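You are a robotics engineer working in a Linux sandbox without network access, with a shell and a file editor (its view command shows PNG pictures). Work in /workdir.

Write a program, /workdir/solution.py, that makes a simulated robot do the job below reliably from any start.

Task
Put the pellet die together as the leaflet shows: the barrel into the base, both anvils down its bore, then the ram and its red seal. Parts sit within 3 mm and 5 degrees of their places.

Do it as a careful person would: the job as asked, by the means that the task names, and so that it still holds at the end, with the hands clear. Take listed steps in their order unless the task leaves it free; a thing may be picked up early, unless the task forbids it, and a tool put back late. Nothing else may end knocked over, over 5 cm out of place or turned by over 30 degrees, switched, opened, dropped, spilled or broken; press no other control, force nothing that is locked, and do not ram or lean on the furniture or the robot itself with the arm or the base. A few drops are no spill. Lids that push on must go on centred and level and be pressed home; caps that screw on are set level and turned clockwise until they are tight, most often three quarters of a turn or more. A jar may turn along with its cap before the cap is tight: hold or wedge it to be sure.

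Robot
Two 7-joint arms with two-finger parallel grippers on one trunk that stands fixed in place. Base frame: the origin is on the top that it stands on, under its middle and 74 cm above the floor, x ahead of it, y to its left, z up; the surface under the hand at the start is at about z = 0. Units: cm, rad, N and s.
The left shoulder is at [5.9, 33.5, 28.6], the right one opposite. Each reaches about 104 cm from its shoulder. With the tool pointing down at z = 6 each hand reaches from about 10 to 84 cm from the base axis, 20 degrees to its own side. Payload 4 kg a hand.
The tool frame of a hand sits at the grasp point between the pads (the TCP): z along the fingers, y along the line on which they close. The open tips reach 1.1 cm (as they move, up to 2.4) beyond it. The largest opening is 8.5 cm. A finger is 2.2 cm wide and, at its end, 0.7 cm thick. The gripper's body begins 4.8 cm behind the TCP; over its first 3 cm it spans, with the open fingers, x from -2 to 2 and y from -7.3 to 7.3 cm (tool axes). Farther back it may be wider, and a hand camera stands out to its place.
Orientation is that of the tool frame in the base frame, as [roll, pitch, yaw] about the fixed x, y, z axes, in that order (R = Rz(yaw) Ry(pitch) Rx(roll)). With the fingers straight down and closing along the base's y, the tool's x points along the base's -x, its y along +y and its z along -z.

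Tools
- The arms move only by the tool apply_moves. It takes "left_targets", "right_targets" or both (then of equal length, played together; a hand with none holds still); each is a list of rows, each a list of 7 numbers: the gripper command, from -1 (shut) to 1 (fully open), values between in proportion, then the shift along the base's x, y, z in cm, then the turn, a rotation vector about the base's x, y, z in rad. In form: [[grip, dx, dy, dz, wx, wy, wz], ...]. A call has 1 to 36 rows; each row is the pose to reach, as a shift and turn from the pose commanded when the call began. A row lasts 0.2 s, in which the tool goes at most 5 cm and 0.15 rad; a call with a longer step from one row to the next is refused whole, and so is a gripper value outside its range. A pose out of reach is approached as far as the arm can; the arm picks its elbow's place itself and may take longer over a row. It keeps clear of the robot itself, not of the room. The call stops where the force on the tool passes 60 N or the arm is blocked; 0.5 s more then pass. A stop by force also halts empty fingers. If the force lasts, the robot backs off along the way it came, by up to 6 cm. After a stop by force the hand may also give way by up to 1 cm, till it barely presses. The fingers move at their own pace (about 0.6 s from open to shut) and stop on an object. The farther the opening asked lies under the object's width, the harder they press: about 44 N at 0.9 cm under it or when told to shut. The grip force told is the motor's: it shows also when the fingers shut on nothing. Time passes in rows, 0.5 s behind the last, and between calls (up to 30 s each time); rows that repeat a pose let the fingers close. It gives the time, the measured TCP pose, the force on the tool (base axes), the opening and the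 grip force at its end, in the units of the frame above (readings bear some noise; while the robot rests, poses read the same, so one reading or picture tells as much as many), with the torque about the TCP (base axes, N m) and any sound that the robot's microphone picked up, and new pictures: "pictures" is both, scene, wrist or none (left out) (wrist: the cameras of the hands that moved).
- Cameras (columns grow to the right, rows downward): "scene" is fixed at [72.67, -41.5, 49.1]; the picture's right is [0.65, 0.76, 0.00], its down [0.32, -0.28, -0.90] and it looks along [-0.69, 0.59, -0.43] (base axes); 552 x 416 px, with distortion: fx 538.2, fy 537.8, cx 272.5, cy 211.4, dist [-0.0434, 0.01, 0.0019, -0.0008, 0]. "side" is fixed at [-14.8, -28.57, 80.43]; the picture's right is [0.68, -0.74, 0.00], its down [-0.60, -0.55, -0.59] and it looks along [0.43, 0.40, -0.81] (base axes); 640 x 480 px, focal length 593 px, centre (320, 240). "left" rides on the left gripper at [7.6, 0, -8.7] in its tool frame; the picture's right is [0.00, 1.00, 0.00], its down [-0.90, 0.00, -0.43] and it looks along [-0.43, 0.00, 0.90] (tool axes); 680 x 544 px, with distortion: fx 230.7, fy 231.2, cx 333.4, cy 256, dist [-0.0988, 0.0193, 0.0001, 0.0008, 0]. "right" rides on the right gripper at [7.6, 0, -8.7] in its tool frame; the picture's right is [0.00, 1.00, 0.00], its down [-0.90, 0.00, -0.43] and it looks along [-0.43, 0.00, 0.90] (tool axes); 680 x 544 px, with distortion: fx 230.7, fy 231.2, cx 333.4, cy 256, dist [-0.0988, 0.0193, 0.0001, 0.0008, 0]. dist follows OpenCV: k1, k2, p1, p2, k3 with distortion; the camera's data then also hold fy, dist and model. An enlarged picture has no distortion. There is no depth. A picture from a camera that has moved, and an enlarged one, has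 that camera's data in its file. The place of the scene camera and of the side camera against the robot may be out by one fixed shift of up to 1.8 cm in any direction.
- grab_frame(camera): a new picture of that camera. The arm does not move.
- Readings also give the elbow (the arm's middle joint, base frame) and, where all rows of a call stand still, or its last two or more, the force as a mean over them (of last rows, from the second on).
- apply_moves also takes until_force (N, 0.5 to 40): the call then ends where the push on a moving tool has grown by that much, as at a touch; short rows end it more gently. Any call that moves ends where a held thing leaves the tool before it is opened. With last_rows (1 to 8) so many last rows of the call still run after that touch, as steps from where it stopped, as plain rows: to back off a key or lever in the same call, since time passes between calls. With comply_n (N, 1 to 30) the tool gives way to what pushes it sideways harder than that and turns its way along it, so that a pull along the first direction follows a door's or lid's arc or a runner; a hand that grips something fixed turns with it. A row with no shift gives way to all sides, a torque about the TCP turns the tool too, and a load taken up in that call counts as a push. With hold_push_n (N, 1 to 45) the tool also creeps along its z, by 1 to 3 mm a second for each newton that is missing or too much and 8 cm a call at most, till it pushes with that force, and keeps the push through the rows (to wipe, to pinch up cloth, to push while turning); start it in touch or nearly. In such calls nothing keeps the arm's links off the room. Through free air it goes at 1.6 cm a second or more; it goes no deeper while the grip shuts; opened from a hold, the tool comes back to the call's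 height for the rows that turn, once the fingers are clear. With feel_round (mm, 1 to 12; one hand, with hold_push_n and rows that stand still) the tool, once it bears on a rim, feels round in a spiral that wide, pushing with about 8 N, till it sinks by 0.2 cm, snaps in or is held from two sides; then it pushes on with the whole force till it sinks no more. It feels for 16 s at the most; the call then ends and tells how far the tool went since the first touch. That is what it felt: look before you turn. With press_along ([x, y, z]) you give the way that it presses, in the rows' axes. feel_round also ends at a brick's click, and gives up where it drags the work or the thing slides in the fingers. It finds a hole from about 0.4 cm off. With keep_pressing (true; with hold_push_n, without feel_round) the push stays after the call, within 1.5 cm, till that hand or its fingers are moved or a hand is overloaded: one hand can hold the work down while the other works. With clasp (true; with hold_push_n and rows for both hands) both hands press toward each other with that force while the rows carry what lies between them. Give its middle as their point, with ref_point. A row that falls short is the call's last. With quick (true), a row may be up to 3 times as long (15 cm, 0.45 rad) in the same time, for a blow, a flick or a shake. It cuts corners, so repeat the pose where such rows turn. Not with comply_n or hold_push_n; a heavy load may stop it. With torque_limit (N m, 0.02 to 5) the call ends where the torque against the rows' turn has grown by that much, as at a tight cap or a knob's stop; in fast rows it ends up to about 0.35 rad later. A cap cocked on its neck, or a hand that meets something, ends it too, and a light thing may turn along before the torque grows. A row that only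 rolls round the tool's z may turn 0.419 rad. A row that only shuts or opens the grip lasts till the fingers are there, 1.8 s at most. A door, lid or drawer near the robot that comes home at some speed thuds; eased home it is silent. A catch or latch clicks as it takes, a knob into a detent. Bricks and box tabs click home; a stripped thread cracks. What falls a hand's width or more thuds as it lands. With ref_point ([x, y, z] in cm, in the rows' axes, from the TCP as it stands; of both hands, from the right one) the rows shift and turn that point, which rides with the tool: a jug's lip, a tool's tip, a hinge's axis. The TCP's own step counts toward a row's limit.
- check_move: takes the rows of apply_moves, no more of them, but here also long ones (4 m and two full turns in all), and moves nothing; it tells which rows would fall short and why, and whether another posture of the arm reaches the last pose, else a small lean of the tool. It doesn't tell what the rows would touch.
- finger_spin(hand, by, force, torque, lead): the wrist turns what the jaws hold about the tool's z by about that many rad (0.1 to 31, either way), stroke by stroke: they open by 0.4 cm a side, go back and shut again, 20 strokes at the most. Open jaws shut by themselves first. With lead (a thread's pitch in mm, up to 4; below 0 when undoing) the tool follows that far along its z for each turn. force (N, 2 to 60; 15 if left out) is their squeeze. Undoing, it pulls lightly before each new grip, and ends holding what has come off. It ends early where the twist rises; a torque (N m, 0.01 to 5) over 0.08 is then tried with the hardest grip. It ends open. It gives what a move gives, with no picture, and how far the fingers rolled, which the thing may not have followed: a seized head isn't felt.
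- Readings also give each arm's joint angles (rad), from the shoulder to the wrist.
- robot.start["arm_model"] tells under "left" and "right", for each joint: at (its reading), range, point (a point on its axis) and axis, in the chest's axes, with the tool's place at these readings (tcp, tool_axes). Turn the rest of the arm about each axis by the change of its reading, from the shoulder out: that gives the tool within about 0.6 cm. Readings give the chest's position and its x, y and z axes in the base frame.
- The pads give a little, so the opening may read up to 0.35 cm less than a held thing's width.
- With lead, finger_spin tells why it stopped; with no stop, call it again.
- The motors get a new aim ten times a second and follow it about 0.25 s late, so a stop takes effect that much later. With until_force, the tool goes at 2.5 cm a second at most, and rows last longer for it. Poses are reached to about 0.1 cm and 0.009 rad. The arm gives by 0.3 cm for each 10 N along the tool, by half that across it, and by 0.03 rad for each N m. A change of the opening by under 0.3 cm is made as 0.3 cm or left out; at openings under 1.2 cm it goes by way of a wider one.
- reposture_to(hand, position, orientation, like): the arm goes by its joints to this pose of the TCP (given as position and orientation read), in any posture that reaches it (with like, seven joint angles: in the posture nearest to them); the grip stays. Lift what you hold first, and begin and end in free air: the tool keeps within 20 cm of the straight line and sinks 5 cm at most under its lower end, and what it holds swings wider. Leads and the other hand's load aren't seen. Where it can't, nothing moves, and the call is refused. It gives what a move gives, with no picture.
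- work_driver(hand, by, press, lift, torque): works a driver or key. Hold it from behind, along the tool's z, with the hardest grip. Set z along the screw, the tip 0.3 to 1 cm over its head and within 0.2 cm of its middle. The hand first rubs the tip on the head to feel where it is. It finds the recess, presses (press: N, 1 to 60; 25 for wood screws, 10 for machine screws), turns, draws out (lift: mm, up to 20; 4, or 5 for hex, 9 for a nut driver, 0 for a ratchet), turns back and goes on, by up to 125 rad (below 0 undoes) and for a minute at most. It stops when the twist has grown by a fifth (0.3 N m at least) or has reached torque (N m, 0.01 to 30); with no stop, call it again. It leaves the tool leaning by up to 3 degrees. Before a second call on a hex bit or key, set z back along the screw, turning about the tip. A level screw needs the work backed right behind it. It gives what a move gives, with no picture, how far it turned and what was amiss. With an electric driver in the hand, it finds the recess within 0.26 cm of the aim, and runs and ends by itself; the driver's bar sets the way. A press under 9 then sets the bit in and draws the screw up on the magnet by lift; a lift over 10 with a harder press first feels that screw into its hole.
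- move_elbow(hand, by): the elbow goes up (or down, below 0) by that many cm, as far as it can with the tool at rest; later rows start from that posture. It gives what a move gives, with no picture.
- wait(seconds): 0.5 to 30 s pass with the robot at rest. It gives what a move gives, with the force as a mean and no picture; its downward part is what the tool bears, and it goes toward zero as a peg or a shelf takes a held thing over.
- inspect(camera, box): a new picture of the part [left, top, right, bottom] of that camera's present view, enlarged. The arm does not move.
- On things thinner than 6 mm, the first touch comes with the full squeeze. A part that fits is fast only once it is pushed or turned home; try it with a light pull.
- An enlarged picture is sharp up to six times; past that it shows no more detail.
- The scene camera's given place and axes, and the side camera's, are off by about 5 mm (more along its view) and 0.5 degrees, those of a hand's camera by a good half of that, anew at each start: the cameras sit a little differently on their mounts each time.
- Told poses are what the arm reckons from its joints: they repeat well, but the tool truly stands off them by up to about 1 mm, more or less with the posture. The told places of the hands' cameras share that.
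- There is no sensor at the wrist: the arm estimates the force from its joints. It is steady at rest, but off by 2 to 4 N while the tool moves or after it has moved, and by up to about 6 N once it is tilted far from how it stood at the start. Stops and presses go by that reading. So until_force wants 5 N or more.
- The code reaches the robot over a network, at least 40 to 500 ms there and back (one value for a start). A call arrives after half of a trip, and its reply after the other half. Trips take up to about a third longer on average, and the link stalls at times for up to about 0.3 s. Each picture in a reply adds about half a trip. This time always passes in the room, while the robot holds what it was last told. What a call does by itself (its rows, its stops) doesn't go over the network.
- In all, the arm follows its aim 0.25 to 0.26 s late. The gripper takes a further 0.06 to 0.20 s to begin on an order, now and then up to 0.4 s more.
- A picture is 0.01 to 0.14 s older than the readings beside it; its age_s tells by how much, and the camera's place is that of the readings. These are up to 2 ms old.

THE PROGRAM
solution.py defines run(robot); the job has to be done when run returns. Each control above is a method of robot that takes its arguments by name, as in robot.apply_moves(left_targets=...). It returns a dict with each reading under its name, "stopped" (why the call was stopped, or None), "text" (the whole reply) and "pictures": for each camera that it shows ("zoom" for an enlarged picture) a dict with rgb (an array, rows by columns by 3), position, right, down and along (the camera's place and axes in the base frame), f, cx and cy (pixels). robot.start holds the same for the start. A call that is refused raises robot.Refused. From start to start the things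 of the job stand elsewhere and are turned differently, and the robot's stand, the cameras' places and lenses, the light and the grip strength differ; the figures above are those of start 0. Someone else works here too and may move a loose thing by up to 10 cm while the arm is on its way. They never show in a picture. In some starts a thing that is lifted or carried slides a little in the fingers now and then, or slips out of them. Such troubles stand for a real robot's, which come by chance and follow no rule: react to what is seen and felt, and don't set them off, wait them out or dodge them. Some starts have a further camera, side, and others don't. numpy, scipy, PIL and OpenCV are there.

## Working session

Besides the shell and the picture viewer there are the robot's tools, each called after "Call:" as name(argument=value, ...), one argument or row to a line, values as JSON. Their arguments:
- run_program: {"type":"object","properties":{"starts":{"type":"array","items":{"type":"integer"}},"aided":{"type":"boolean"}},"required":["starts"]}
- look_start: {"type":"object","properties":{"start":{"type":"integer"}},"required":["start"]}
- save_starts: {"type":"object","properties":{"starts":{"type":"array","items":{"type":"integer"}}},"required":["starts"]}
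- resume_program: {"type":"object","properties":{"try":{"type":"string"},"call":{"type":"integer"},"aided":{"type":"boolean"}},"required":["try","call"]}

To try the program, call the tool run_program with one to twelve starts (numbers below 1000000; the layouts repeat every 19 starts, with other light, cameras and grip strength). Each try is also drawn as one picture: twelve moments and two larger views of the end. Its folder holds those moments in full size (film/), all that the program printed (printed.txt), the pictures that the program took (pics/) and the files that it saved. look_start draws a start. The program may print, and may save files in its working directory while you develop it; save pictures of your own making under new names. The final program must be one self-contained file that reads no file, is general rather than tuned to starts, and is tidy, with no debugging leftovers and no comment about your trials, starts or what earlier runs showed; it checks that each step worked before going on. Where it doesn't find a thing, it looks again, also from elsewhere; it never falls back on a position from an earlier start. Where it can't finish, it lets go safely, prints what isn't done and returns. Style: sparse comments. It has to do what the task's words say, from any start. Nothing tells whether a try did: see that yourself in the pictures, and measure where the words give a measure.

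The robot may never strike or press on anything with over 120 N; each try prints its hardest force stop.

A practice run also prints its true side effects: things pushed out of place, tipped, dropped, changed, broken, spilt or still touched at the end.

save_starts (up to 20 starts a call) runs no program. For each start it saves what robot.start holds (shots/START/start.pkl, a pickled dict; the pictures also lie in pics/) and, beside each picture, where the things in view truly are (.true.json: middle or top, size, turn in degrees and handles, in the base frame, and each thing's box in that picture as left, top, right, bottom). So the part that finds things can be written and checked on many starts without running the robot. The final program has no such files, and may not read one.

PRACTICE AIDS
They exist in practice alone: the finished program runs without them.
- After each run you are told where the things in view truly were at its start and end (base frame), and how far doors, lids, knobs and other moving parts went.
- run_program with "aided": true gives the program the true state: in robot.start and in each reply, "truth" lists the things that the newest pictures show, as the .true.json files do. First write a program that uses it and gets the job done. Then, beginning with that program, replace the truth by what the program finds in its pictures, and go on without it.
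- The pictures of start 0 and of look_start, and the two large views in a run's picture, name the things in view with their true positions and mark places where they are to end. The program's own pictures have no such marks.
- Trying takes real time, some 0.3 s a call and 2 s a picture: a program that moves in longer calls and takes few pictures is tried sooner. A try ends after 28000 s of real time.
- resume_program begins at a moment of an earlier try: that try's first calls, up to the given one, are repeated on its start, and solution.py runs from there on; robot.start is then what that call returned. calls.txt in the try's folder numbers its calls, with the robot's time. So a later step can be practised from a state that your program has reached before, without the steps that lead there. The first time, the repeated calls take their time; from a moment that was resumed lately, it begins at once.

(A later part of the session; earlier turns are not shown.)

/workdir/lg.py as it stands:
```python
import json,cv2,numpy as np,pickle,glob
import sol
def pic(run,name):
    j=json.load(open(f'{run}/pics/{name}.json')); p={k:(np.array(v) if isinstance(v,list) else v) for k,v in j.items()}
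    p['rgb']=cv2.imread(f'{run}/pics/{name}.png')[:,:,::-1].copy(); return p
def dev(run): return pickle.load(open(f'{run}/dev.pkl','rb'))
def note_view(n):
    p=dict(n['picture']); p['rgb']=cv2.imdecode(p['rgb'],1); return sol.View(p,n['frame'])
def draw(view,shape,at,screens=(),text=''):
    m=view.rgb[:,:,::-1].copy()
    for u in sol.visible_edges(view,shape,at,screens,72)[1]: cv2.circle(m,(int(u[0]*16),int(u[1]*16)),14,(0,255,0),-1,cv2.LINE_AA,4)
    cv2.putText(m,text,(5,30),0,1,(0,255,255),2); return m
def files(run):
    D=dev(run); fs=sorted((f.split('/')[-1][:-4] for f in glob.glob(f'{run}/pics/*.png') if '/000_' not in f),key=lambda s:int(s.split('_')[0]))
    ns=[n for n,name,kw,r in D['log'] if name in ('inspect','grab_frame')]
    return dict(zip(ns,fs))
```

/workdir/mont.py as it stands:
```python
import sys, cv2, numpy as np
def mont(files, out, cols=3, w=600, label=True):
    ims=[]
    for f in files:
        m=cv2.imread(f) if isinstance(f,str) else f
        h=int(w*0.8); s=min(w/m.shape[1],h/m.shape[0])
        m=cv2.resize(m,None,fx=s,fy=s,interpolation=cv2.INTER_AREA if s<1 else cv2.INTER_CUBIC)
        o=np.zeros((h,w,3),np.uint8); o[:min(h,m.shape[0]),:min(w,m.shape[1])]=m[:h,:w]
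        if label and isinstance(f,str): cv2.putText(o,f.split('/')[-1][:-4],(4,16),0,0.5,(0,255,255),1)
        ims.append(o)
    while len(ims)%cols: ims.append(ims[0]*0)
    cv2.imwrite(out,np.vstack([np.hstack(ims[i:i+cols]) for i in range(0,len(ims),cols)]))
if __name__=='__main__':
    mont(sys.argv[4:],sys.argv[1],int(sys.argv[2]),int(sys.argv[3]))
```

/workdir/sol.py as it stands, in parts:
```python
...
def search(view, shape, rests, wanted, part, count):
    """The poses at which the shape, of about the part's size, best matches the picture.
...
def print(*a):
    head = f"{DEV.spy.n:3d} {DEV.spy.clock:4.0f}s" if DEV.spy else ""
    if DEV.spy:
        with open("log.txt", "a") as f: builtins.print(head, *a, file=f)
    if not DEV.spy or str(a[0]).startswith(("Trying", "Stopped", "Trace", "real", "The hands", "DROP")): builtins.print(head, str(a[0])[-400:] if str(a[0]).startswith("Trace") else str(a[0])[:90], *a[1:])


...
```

```bash
cd /workdir && sed -n 330,541p p1_vision.py; cat p2_scene.py
```

```text
        self.centre = np.array([picture["cx"], picture["cy"]]) - 0.5
        self.dist = np.asarray(picture.get("dist", np.zeros(5)), float)
        self.size = np.array(self.rgb.shape[1::-1])

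    @lru_cache(maxsize=8)
    def shrunk(self, factor):
        size = np.rint(self.size * min(factor, 1)).astype(int)
        ratio = size / self.size
        (f, fy), (cx, cy) = self.f * ratio, (self.centre + 0.5) * ratio
        rgb = cv2.resize(self.rgb, size.tolist(), interpolation=cv2.INTER_AREA)
        return View(dict(rgb=rgb, f=f, fy=fy, cx=cx, cy=cy, dist=self.dist), self.frame)

    def project(self, points):
        local = (np.asarray(points) - self.eye) @ self.frame[:3, :3]
        xy = local[..., :2] / np.maximum(local[..., 2:], 1e-3)
        r2 = np.minimum(np.sum(xy ** 2, -1, keepdims=True), 9)
        k1, k2, p1, p2 = self.dist[:4]
        skew = 2 * xy * (xy @ [p2, p1])[..., None] + r2 * [p2, p1]
        return (xy * (1 + k1 * r2 + k2 * r2 ** 2) + skew) * self.f + self.centre

    def on_plane(self, pixels, z):
        xy = (np.asarray(pixels, float).reshape(-1, 1, 2) - self.centre) / self.f
        xy = cv2.undistortPoints(xy, np.eye(3), self.dist).reshape(-1, 2)
        rays = np.column_stack([xy, np.ones(len(xy))]) @ self.frame[:3, :3].T
        return self.eye + rays * ((z - self.eye[2]) / np.minimum(rays[:, 2:], -1e-3))

    def inside(self, pixels, margin=2):
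        return np.all((pixels >= margin) & (pixels < self.size - 1 - margin), -1)

    def scale(self, point):
        """Pixels for each cm at `point`."""
        return self.f[0] / max((point - self.eye) @ self.frame[:3, 2], 1.0)

    def trace(self, points, tangents):
        pixels = self.project(points)
        t = unit(self.project(points + 0.01 * tangents) - pixels)
        return pixels, t[:, ::-1] * [1, -1]

    @cached_property
    def channels(self):
        return cv2.split(cv2.GaussianBlur(self.rgb.astype(np.float32), (0, 0), 0.7))

    @cached_property
    def redness(self):
        r, g, b = self.channels
        return (r - g) / (r + g + 20) * (r > b)

    @cached_property
    def warmth(self):
        r, _, b = self.channels
        return (r - b) / (r + b + 20)

    def sample(self, image, points):
        pixels = np.clip(self.project(points), 0, self.size - 1).astype(int)
        return image[pixels[..., 1], pixels[..., 0]]

    @cached_property
    def tone(self):
        return cv2.GaussianBlur(22 * np.sqrt(self.rgb.astype(np.float32) + 8), (0, 0), 0.9)

    @cached_property
    def gradients(self):
        gx = cv2.Sobel(self.tone, cv2.CV_32F, 1, 0, scale=1 / 8)
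        gy = cv2.Sobel(self.tone, cv2.CV_32F, 0, 1, scale=1 / 8)
        return (gx * gx).mean(2), (gy * gy).mean(2), (gx * gy).mean(2)

    @cached_property
    def grain(self):
        xx, yy, _ = self.gradients
        return max(1.0, 3 * float(np.sqrt(np.percentile((xx + yy)[::3, ::3], 35))))

    @cached_property
    def directions(self):
        """Edge directions as doubled angles, weighted by a strength that saturates."""
        xx, yy, xy = self.gradients
        return (xx - yy + 2j * xy).astype(np.complex64) / (xx + yy + self.grain ** 2)

    def alignment(self, pixels, normals):
        """How well the picture's edges at these pixels run across the normals, from -1 to 1."""
        u, v = np.clip(np.rint(pixels), 0, self.size - 1).astype(int).T
        return (self.directions[v, u] * (normals @ [1, -1j]) ** 2).real

    def streak_way(self, point, radius):
        """The level direction in which the streaks round `point` run."""
        ways = circle(120)[:60]
        patch = point + radius * np.vstack([k * circle(12) for k in (0.3, 0.6, 1)])
        return max(ways, key=lambda way: self.alignment(*self.trace(patch, way)).mean())

    def edge_offsets(self, pixels, normals, window):
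        """For each point, the offset along its normal to the likeliest edge, and its weight."""
        steps = np.arange(-int(window) - 2, int(window) + 3)
        profile = 0
        for side in (-1.5, 0, 1.5):
            at = (pixels + side * normals[:, ::-1] * [1, -1])[:, None] + steps[:, None] * normals[:, None]
            profile = profile + cv2.remap(self.tone, at.astype(np.float32), None, cv2.INTER_LINEAR,
                                          borderMode=cv2.BORDER_REPLICATE) / 3
        slope = np.sqrt(np.mean((profile[:, 2:] - profile[:, :-2]) ** 2, 2)) / 2
        before, here, after = slope[:, :-2], slope[:, 1:-1], slope[:, 2:]
        offset = steps[2:-2] + 0.5 * (before - after) / np.minimum(before - 2 * here + after, -1e-6)
        strength = ((here > before) & (here >= after)) * here ** 2 / (here ** 2 + (2 * self.grain) ** 2)
        best = np.argmax(strength * np.exp(-1.5 * (offset / window) ** 2), 1)[:, None]
        return np.take_along_axis(offset, best, 1)[:, 0], np.take_along_axis(strength, best, 1)[:, 0]


def visible_edges(view, shape, at, screens=(), n=48):
    """The shape's edge points in the picture, but for those behind the solids in `screens`."""
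    points, tangents = shape.edges(apply(np.linalg.inv(at), view.eye), n)
    points, tangents = apply(at, points), tangents @ at[:3, :3].T
    pixels, normals = view.trace(points, tangents)
    keep = view.inside(pixels) & ~hidden_by(screens, view.eye, points)
    return points[keep], pixels[keep], normals[keep]


def share_in_view(view, shape, at, screens=()):
    return len(visible_edges(view, shape, at, screens)[0]) / len(shape.edges(apply(np.linalg.inv(at), view.eye))[0])


def agreement(view, shape, at, screens=(), lacking=1.0):
    """The share of the shape's edges that the picture shows; `lacking` is the most it gets with one side missing."""
    points, pixels, normals = visible_edges(view, shape, at, screens)
    if len(points) < 40:
        return 0.0
    offset, strength = view.edge_offsets(pixels, normals, 2)
    aligned = view.alignment(pixels + np.clip(offset, -2, 2)[:, None] * normals, normals)
    shown = np.maximum(aligned, 0) ** 2 * (strength > 0) * np.exp(-(offset / 1.5) ** 2)
    outward = normals * np.sign(np.sum(normals * (pixels - view.project(at[:3, 3])), 1))[:, None]
    sides = [outward @ side[:2] > 0.7 for side in circle(12) if lacking < 1]
    return float(min([shown.mean()] + [lacking + 2 * shown[side].mean() for side in sides if side.sum() > 4]))


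def sheen(view, part, at):
    """How well the streaks on a polished flank run along the part, and end where it ends."""
    facing, end = bearing(apply(np.linalg.inv(at), view.eye)), part.height / 2
    flank = [part.radius * heading(facing + a) for a in np.linspace(-1, 1, 21)]
    if part.radius > 1:
        view = view.shrunk(1 / np.ceil(part.radius * view.scale(at[:3, 3]) / 35))

    def streaks(heights):
        return view.alignment(*view.trace(apply(at, [f + z * UP for f, z in grid(flank, heights)]), at[:3, 2])).mean()

    beyond = end + np.linspace(0.2, 0.7, 4)
    return streaks(end * np.array([-0.7, -0.35, 0.35, 0.7])) - max(0, streaks(beyond), streaks(-beyond))


def fit(view, shape, guess, sigma, window=8, screens=(), prior=None, axes=np.eye(3)):
    """Lay the shape's edges on the picture's; `sigma` is the prior's spread along and about `axes`."""
    prior = guess if prior is None else prior
    sigma, at = np.asarray(sigma, float), guess.copy()
    for w in np.geomspace(max(window, 2), 2, 7):
        points, pixels, normals = visible_edges(view, shape, at, screens, 72)
        if len(points) < 20:
            break
        offset, strength = view.edge_offsets(pixels, normals, w)
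        motions = [np.broadcast_to(a, points.shape) for a in axes.T]
        motions += [np.cross(a, points - at[:3, 3]) for a in axes.T]
        jac = np.sum((view.project(points + 1e-3 * np.array(motions)) - pixels) * normals, 2).T / 1e-3
        away = np.r_[(at[:3, 3] - prior[:3, 3]) @ axes, turn_between(prior, at) @ axes]
        step = np.zeros(6)
        for spread in (w, w / 2, w / 3):
            weight = strength / (1 + ((offset - jac @ step) / spread) ** 2) ** 2 / (2 * w) ** 2
            normal = jac.T @ (jac * weight[:, None]) + np.diag(sigma ** -2)
            step = np.linalg.solve(normal, jac.T @ (weight * offset) - away / sigma ** 2)
        at[:3, :3] = pose(turn=axes @ step[3:])[:3, :3] @ at[:3, :3]
        at[:3, 3] += axes @ step[:3]
    return at, agreement(view, shape, at, screens)


def best_fit(view, shape, guesses, sigma, window=8, **options):
    return max((fit(view, shape, guess, sigma, window, **options) for guess in guesses), key=lambda r: r[1])


def nudged(at, step, axes=(X, Y)):
    return [at] + [shifted(at, s * step * axis) for axis in axes for s in (1, -1)]


def search(view, shape, rests, wanted, part, count):
    """The poses at which the shape, of about the part's size, best matches the picture.

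    Each of `rests` is a way in which the shape may stand at the origin; `wanted` tells
    for an array of positions whether they are to be tried.
    """
    pixels_per_cm = max(5, 12 / part.radius)
    small = view.shrunk(pixels_per_cm / view.scale(view.on_plane(view.size / 2, 0)[0]))
    bins, pad, cell = 12, 64, int(np.clip(0.14 * small.f[0], 12, 90))
    turns = np.exp(-2j * np.pi * np.arange(bins) / bins).astype(np.complex64)
    match = (small.directions * turns[:, None, None]).real
    match = np.pad(match * np.abs(match), ((0, 0), (pad, pad + cell), (pad, pad + cell)))
    windows = sliding_window_view(match, (cell, cell), axis=(1, 2))
    found = []
    for corner in map(np.array, grid(*(range(0, n, cell) for n in small.size))):
        middle = corner + cell // 2
        probes = corner + cell * np.array(grid(*[np.linspace(0, 1, 4)] * 2))
        if not wanted(small.on_plane(probes, rests[0][2, 3])).any():
            continue
        for rest in rests:
            at = rest.copy()
            at[:3, 3] = small.on_plane(middle, rest[2, 3])[0]
            points, tangents = shape.edges(apply(np.linalg.inv(at), small.eye), 28)
            pixels, normals = small.trace(apply(at, points), tangents @ at[:3, :3].T)
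            u, v = (np.clip(np.rint(pixels - middle), -pad, pad).astype(int) + corner + pad).T
            k = np.rint(np.angle(normals @ [1, 1j]) * bins / np.pi).astype(int) % bins
            _, once = np.unique((u // 3) * 4096 + v // 3, return_index=True)
            scores = windows[k[once], v[once], u[once]].mean(0)
            peaks = (scores == cv2.dilate(scores, np.ones((9, 9)))) & (scores > 0.15)
            found += [(scores[row, col], corner + (col, row), rest) for row, col in np.argwhere(peaks)]
    poses = []
    for _, pixel, rest in sorted(found, key=lambda f: -f[0])[:60 * count]:
        at = rest.copy()
        at[:3, 3] = small.on_plane(pixel, rest[2, 3])[0]
        if len(poses) < count and sum(gap(at, p) < 8 / pixels_per_cm for p in poses) < 2 and wanted(at[None, :3, 3])[0]:
            poses.append(at)
    return poses


# ---------------------------------------------------------------- leaflet, nipple and holder

LEAFLET_SLOPE = np.array([0, 0.5, 0.866])
LEAFLET_MARKS = np.array([(x, -9.65, 0) + s * LEAFLET_SLOPE
                          for x, s in ((-1.7, 12.6), (-5.3, 9.6), (4.9, 9.0), (15.0, 5.4))])
LEAFLET = Solid(grid((-22.5, 22.5), (-11, 11), (0,)) + grid((-22.5, 22.5), (4.5, 7.5), (27.5,)))


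def find_leaflet(view):
    """The leaflet's pose from the red seals printed on it, and how well they match."""
    _, _, stats, blobs = cv2.connectedComponentsWithStats((view.redness > 0.27).astype(np.uint8))
    areas, blobs = stats[1:, cv2.CC_STAT_AREA], blobs[1:]
    best = None, 0.0
    if not 3 <= len(blobs) < 400:
        return best
    spots = []
    for mark in LEAFLET_MARKS:
        points = view.on_plane(blobs, mark[2])
        sizes = areas / np.array([view.scale(p) for p in points]) ** 2
        spots.append(np.vstack([points[(sizes > 0.6) & (sizes < 9) & (areas > 4)], [1e3, 1e3, 0]]))
    for a, b in itertools.combinations(range(len(spots)), 2):
        span = LEAFLET_MARKS[b] - LEAFLET_MARKS[a]
        for p, q in grid(spots[a][:-1], spots[b][:-1]):
            if abs(np.linalg.norm(q - p) - np.linalg.norm(span)) > 1.2:
                continue
            at = pose(turn=(bearing(q - p) - bearing(span)) * UP)
            at[:3, 3] = (p + q) / 2 - apply(at, LEAFLET_MARKS[a] + span / 2)
            misses = [np.linalg.norm(s - m, axis=1).min() for s, m in zip(spots, apply(at, LEAFLET_MARKS))]
            score = sum(max(0, 1 - (miss / 1.3) ** 2) for miss in misses)
            in_front = (apply(np.linalg.inv(at), view.eye) - LEAFLET_MARKS[0]) @ np.cross(X, LEAFLET_SLOPE) > 0
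            if in_front and score > best[1]:
                best = at, score
    return best


def find_nipple(view, at):
    """The direction in which the brass nipple stands out of the base, or None."""
    brass, ways = (view.warmth > 0.25) & (view.redness < 0.27), circle(72)
    rings = at[:3, 3] + [ways * radius + z * UP for radius, z in grid(np.arange(3.9, 5.5, 0.3), (-0.2, 0.1))]
    counts = (view.sample(brass, rings) & view.inside(view.project(rings))).sum(0)
    return ways[np.argmax(counts)] if counts.max() >= 4 else None


def fit_holder(view, guess, screens, spread=0.5):
    sigma = [2 * spread, 2 * spread, 0.05, 0.002, 0.002, spread / 6]
    return fit(view, HOLDER, guess, sigma, spread * view.scale(guess[:3, 3]), screens)


def find_holder(view, screens):
    """The pose of the blue plate, and how well its edges match."""
    blue, best = -view.warmth, (None, 0.0)
    for level in np.clip(np.median(blue), -0.06, 0.06) + np.array([0.06, 0.1, 0.15]):
        mask = cv2.morphologyEx((blue > level).astype(np.uint8), cv2.MORPH_OPEN, np.ones((3, 3)))
        for outline in cv2.findContours(mask, cv2.RETR_EXTERNAL, cv2.CHAIN_APPROX_SIMPLE)[0]:
            if cv2.contourArea(outline) < 600:
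                continue
            (x, y), sides, angle = cv2.minAreaRect(view.on_plane(outline, HOLDER.top)[:, :2].astype(np.float32))
            if np.abs(np.sort(sides)[::-1] - 2 * HOLDER.half).max() > 3 or np.hypot(x, y) > 100:
                continue
            yaw = np.radians(angle) + (np.pi / 2 if sides[0] < sides[1] else 0)
            for turn in (yaw, yaw + np.pi):
                at, score = fit_holder(view, pose((x, y, 0), turn * UP), screens, 1.0)
                if score > best[1]:
                    best = at, score
    return best
```

```bash
cd /workdir && python3 mont.py /tmp/m.png 2 680 runs/023_start41/pics/003_zoom.png runs/023_start41/pics/009_zoom.png runs/023_start41/pics/000_left.png runs/023_start41/pics/000_right.png
```

```text
(no output)
```

View /tmp/m.png

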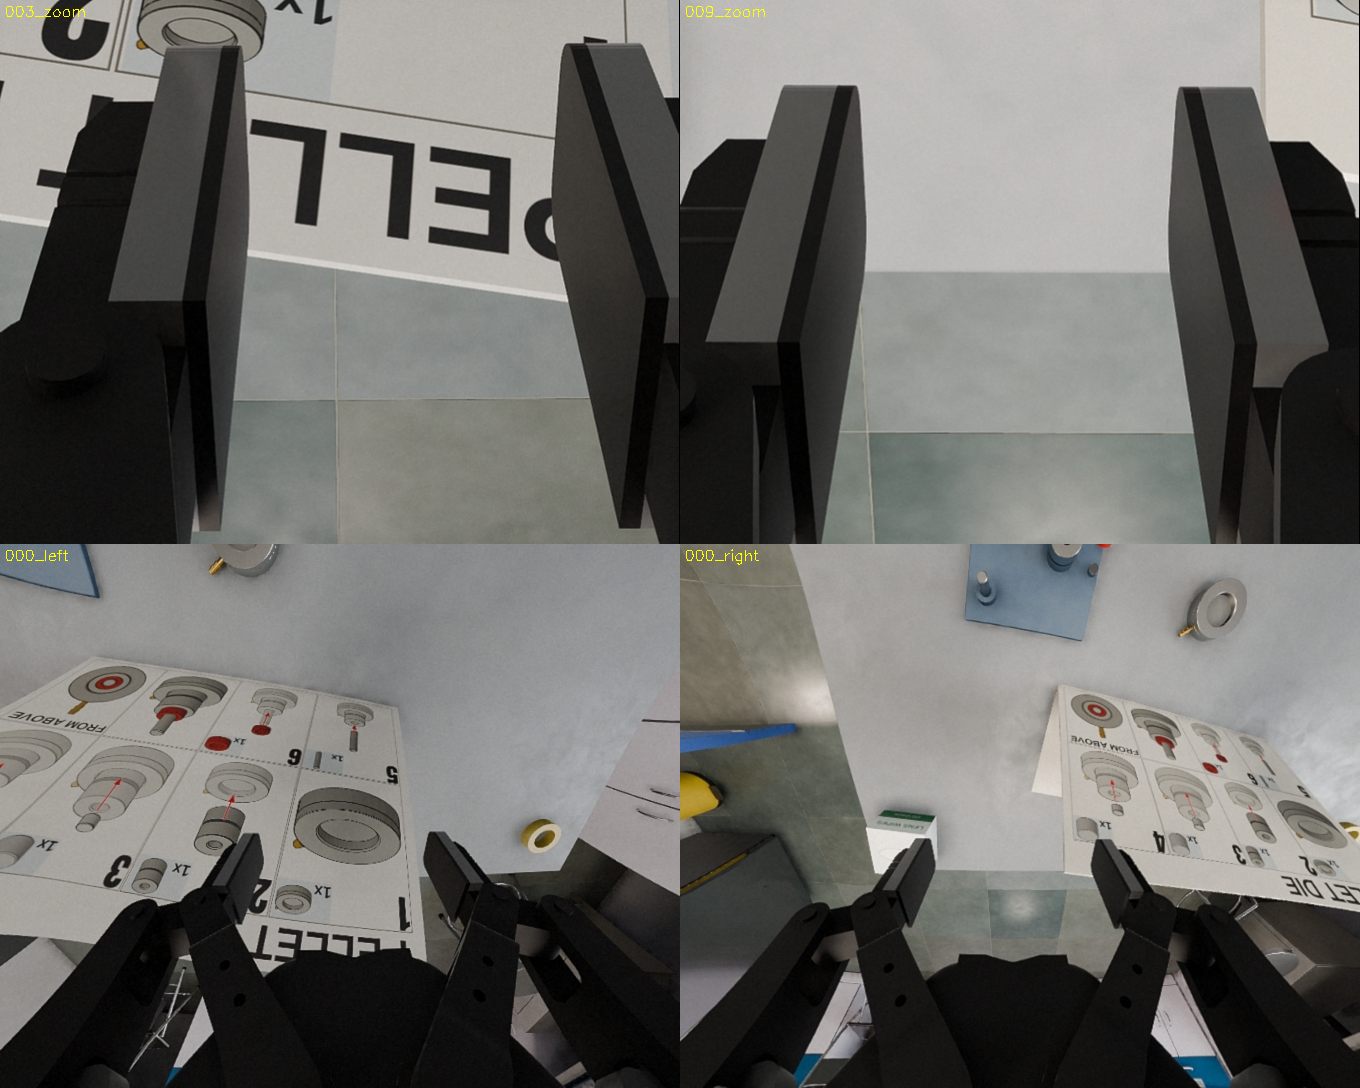

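```bash
cd /workdir && python3 - <<'E'
import lg
f=lg.files('runs/023_start46')
print({k:v for k,v in f.items() if 168<k<180})
E
grep holder runs/023_start46/log.txt | tail -2; python3 mont.py /tmp/m.png 2 680 runs/023_start46/dbg/044.jpg runs/023_start46/pics/000_scene.png runs/023_start46/pics/000_side.png $(ls runs/023_start46/film/* | tail -1)
```

```text
{170: '206_left', 171: '207_zoom', 172: '208_zoom', 173: '209_zoom', 174: '210_zoom', 175: '211_zoom', 176: '212_zoom', 177: '213_zoom', 178: '214_zoom'}
337  821s    holder (20.0,-10.2,-90) 0.00 leaflet (48.8,2.6,-77) 6.0
350  853s    holder (19.8,-10.2,-90) 0.73 leaflet (48.8,2.6,-77) 6.0
```

View /tmp/m.png

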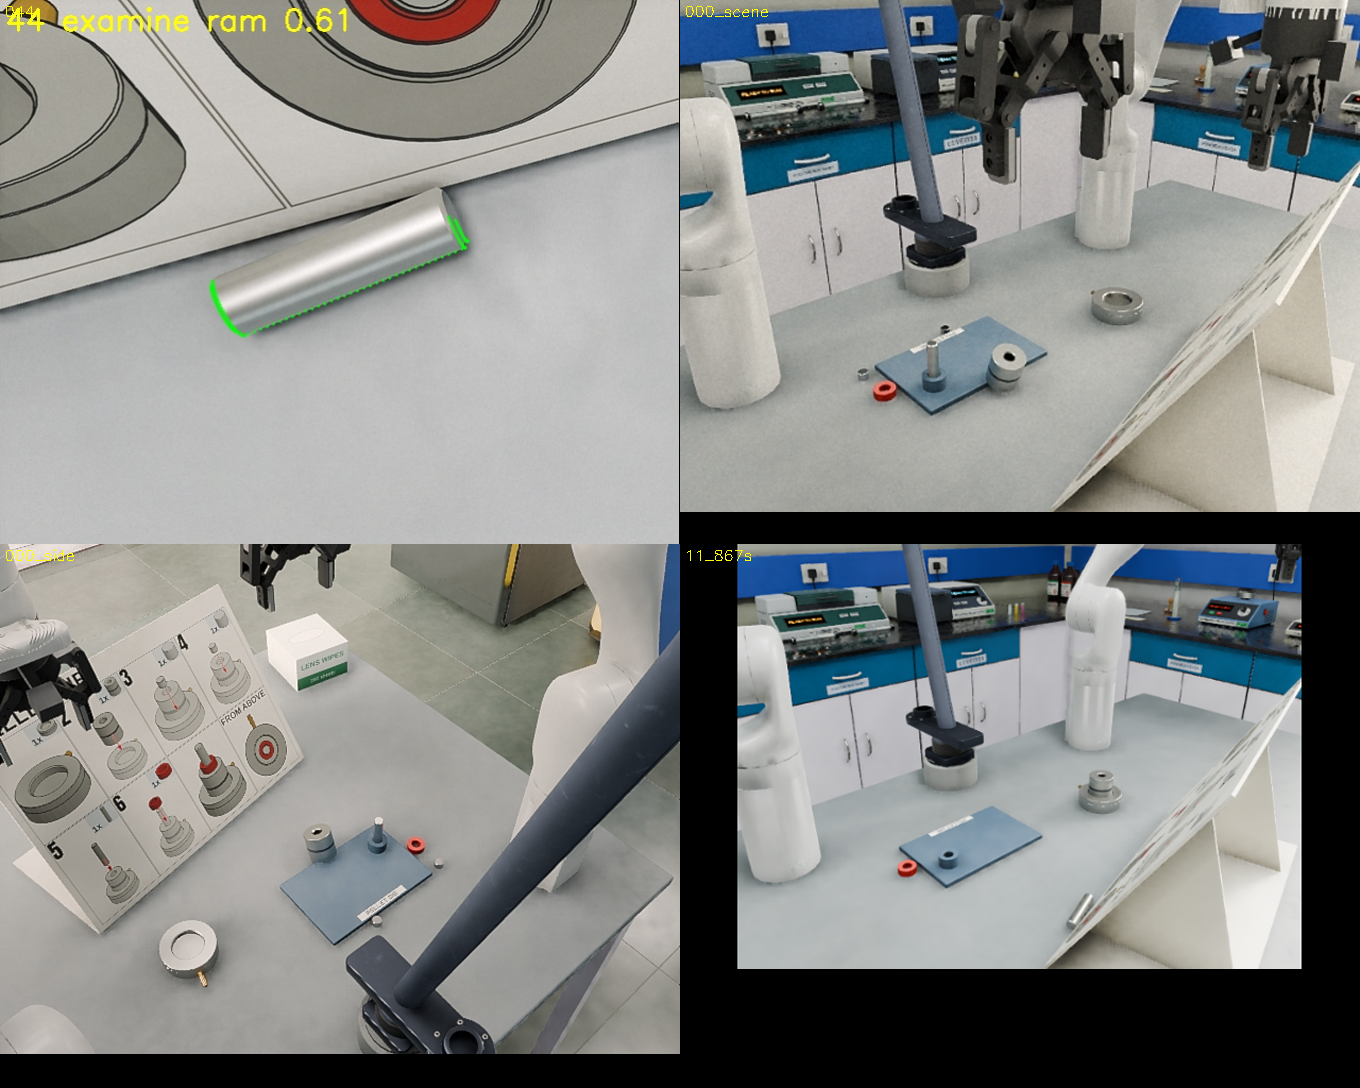

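```bash
cd /workdir && cat ed.py && mkdir -p bak && cp p[1-5]_*.py bak/ && python3 - <<'E'
import glob,re,numpy as np
# accuracy of the leaflet's pose in the logs against the truth
import lg
errs=[]
for run in sorted(glob.glob('runs/02[23]_start*')+glob.glob('runs/019_start*')):
    D=lg.dev(run)
    T=[t for n,name,kw,r in D['log'] for t in (r.get('truth') or []) if 'leaflet' in t['name']]
    L=[m for m in (re.search(r'leaflet \((.*?)\) ([\d.]+)',l) for l in open(run+'/log.txt')) if m]
    if not T or not L: print(run,'none',len(T),len(L)); continue
    x,y,a=map(float,L[-1][1].split(',')); t=T[0]; c=np.array(t['centre'][:2]); yaw=np.radians(t['yaw'])
    d=np.array([x,y])-c
    print(run,L[-1][2],'along %.2f normal %.2f turn %.0f'%(d@[np.cos(yaw),np.sin(yaw)],d@[-np.sin(yaw),np.cos(yaw)],a-t['yaw']),t['size'])
E
```

```text
def sub(path, old, new):
    s = open(path).read()
    assert s.count(old) == 1, (path, old[:80], s.count(old))
    open(path, 'w').write(s.replace(old, new))
def between(path, start, end, new):
    s = open(path).read()
    assert s.count(start) == 1, (path, start, s.count(start))
    a = s.index(start); b = s.index(end, a + 1) if end else len(s)
    open(path, 'w').write(s[:a] + new + s[b:])
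runs/019_start20 6.0 along -0.20 normal 0.20 turn 0 [42.0, 19.3, 26.5]
runs/019_start21 6.0 along 0.08 normal 0.30 turn 0 [42.0, 19.3, 26.5]
runs/019_start22 6.0 along 0.49 normal -0.41 turn 0 [42.0, 19.3, 26.5]
runs/019_start23 5.9 along -0.41 normal 0.41 turn 0 [42.0, 19.3, 26.5]
runs/019_start24 6.0 along 0.19 normal -0.12 turn 0 [42.0, 19.3, 26.5]
runs/019_start25 6.0 along 0.21 normal -0.19 turn 0 [42.0, 19.3, 26.5]
runs/019_start26 6.0 along -0.22 normal 0.36 turn 0 [42.0, 19.3, 26.5]
runs/019_start27 6.0 along 0.29 normal -0.07 turn 0 [42.0, 19.3, 26.5]
runs/019_start28 6.0 along 0.07 normal 0.19 turn 0 [42.0, 19.3, 26.5]
runs/019_start29 6.0 along 0.10 normal 0.30 turn 0 [42.0, 19.3, 26.5]
runs/019_start30 6.0 along -0.10 normal 0.10 turn 0 [42.0, 19.3, 26.5]
runs/019_start31 5.0 along -0.04 normal 0.42 turn 0 [42.0, 19.3, 26.5]
runs/022_start21 6.0 along 0.49 normal 0.13 turn 0 [42.0, 19.3, 26.5]
runs/022_start24 6.0 along 0.29 normal -0.14 turn 0 [42.0, 19.3, 26.5]
runs/022_start30 6.0 along -0.10 normal 0.10 turn 0 [42.0, 19.3, 26.5]
runs/022_start32 5.9 along -0.26 normal 0.32 turn 0 [42.0, 19.3, 26.5]
runs/022_start33 6.0 along 0.29 normal 0.08 turn 0 [42.0, 19.3, 26.5]
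runs/022_start34 6.0 along 0.22 normal 0.04 turn 0 [42.0, 19.3, 26.5]
runs/022_start35 6.0 along 0.21 normal -0.24 turn 0 [42.0, 19.3, 26.5]
runs/022_start36 6.0 along 0.47 normal -0.34 turn 1 [42.0, 19.3, 26.5]
runs/022_start37 5.9 along -0.70 normal 0.00 turn 0 [42.0, 19.3, 26.5]
runs/022_start38 6.0 along -0.01 normal 0.20 turn 0 [42.0, 19.3, 26.5]
runs/022_start39 6.0 along -0.00 normal 0.10 turn 0 [42.0, 19.3, 26.5]
runs/022_start40 6.0 along -0.01 normal 0.10 turn 0 [42.0, 19.3, 26.5]
runs/023_start41 6.0 along -0.23 normal 0.16 turn 0 [42.0, 19.3, 26.5]
runs/023_start42 6.0 along 0.39 normal -0.10 turn 0 [42.0, 19.3, 26.5]
runs/023_start43 6.0 along -0.09 normal 0.11 turn 0 [42.0, 19.3, 26.5]
runs/023_start44 6.0 along 0.26 normal 0.52 turn -1 [42.0, 19.3, 26.5]
runs/023_start45 6.0 along -0.07 normal 0.12 turn 1 [42.0, 19.3, 26.5]
runs/023_start46 6.0 along 0.07 normal -0.12 turn 0 [42.0, 19.3, 26.5]
runs/023_start47 6.0 along 0.53 normal 0.55 turn 0 [42.0, 19.3, 26.5]
runs/023_start48 6.0 along 0.08 normal -0.06 turn 0 [42.0, 19.3, 26.5]
```

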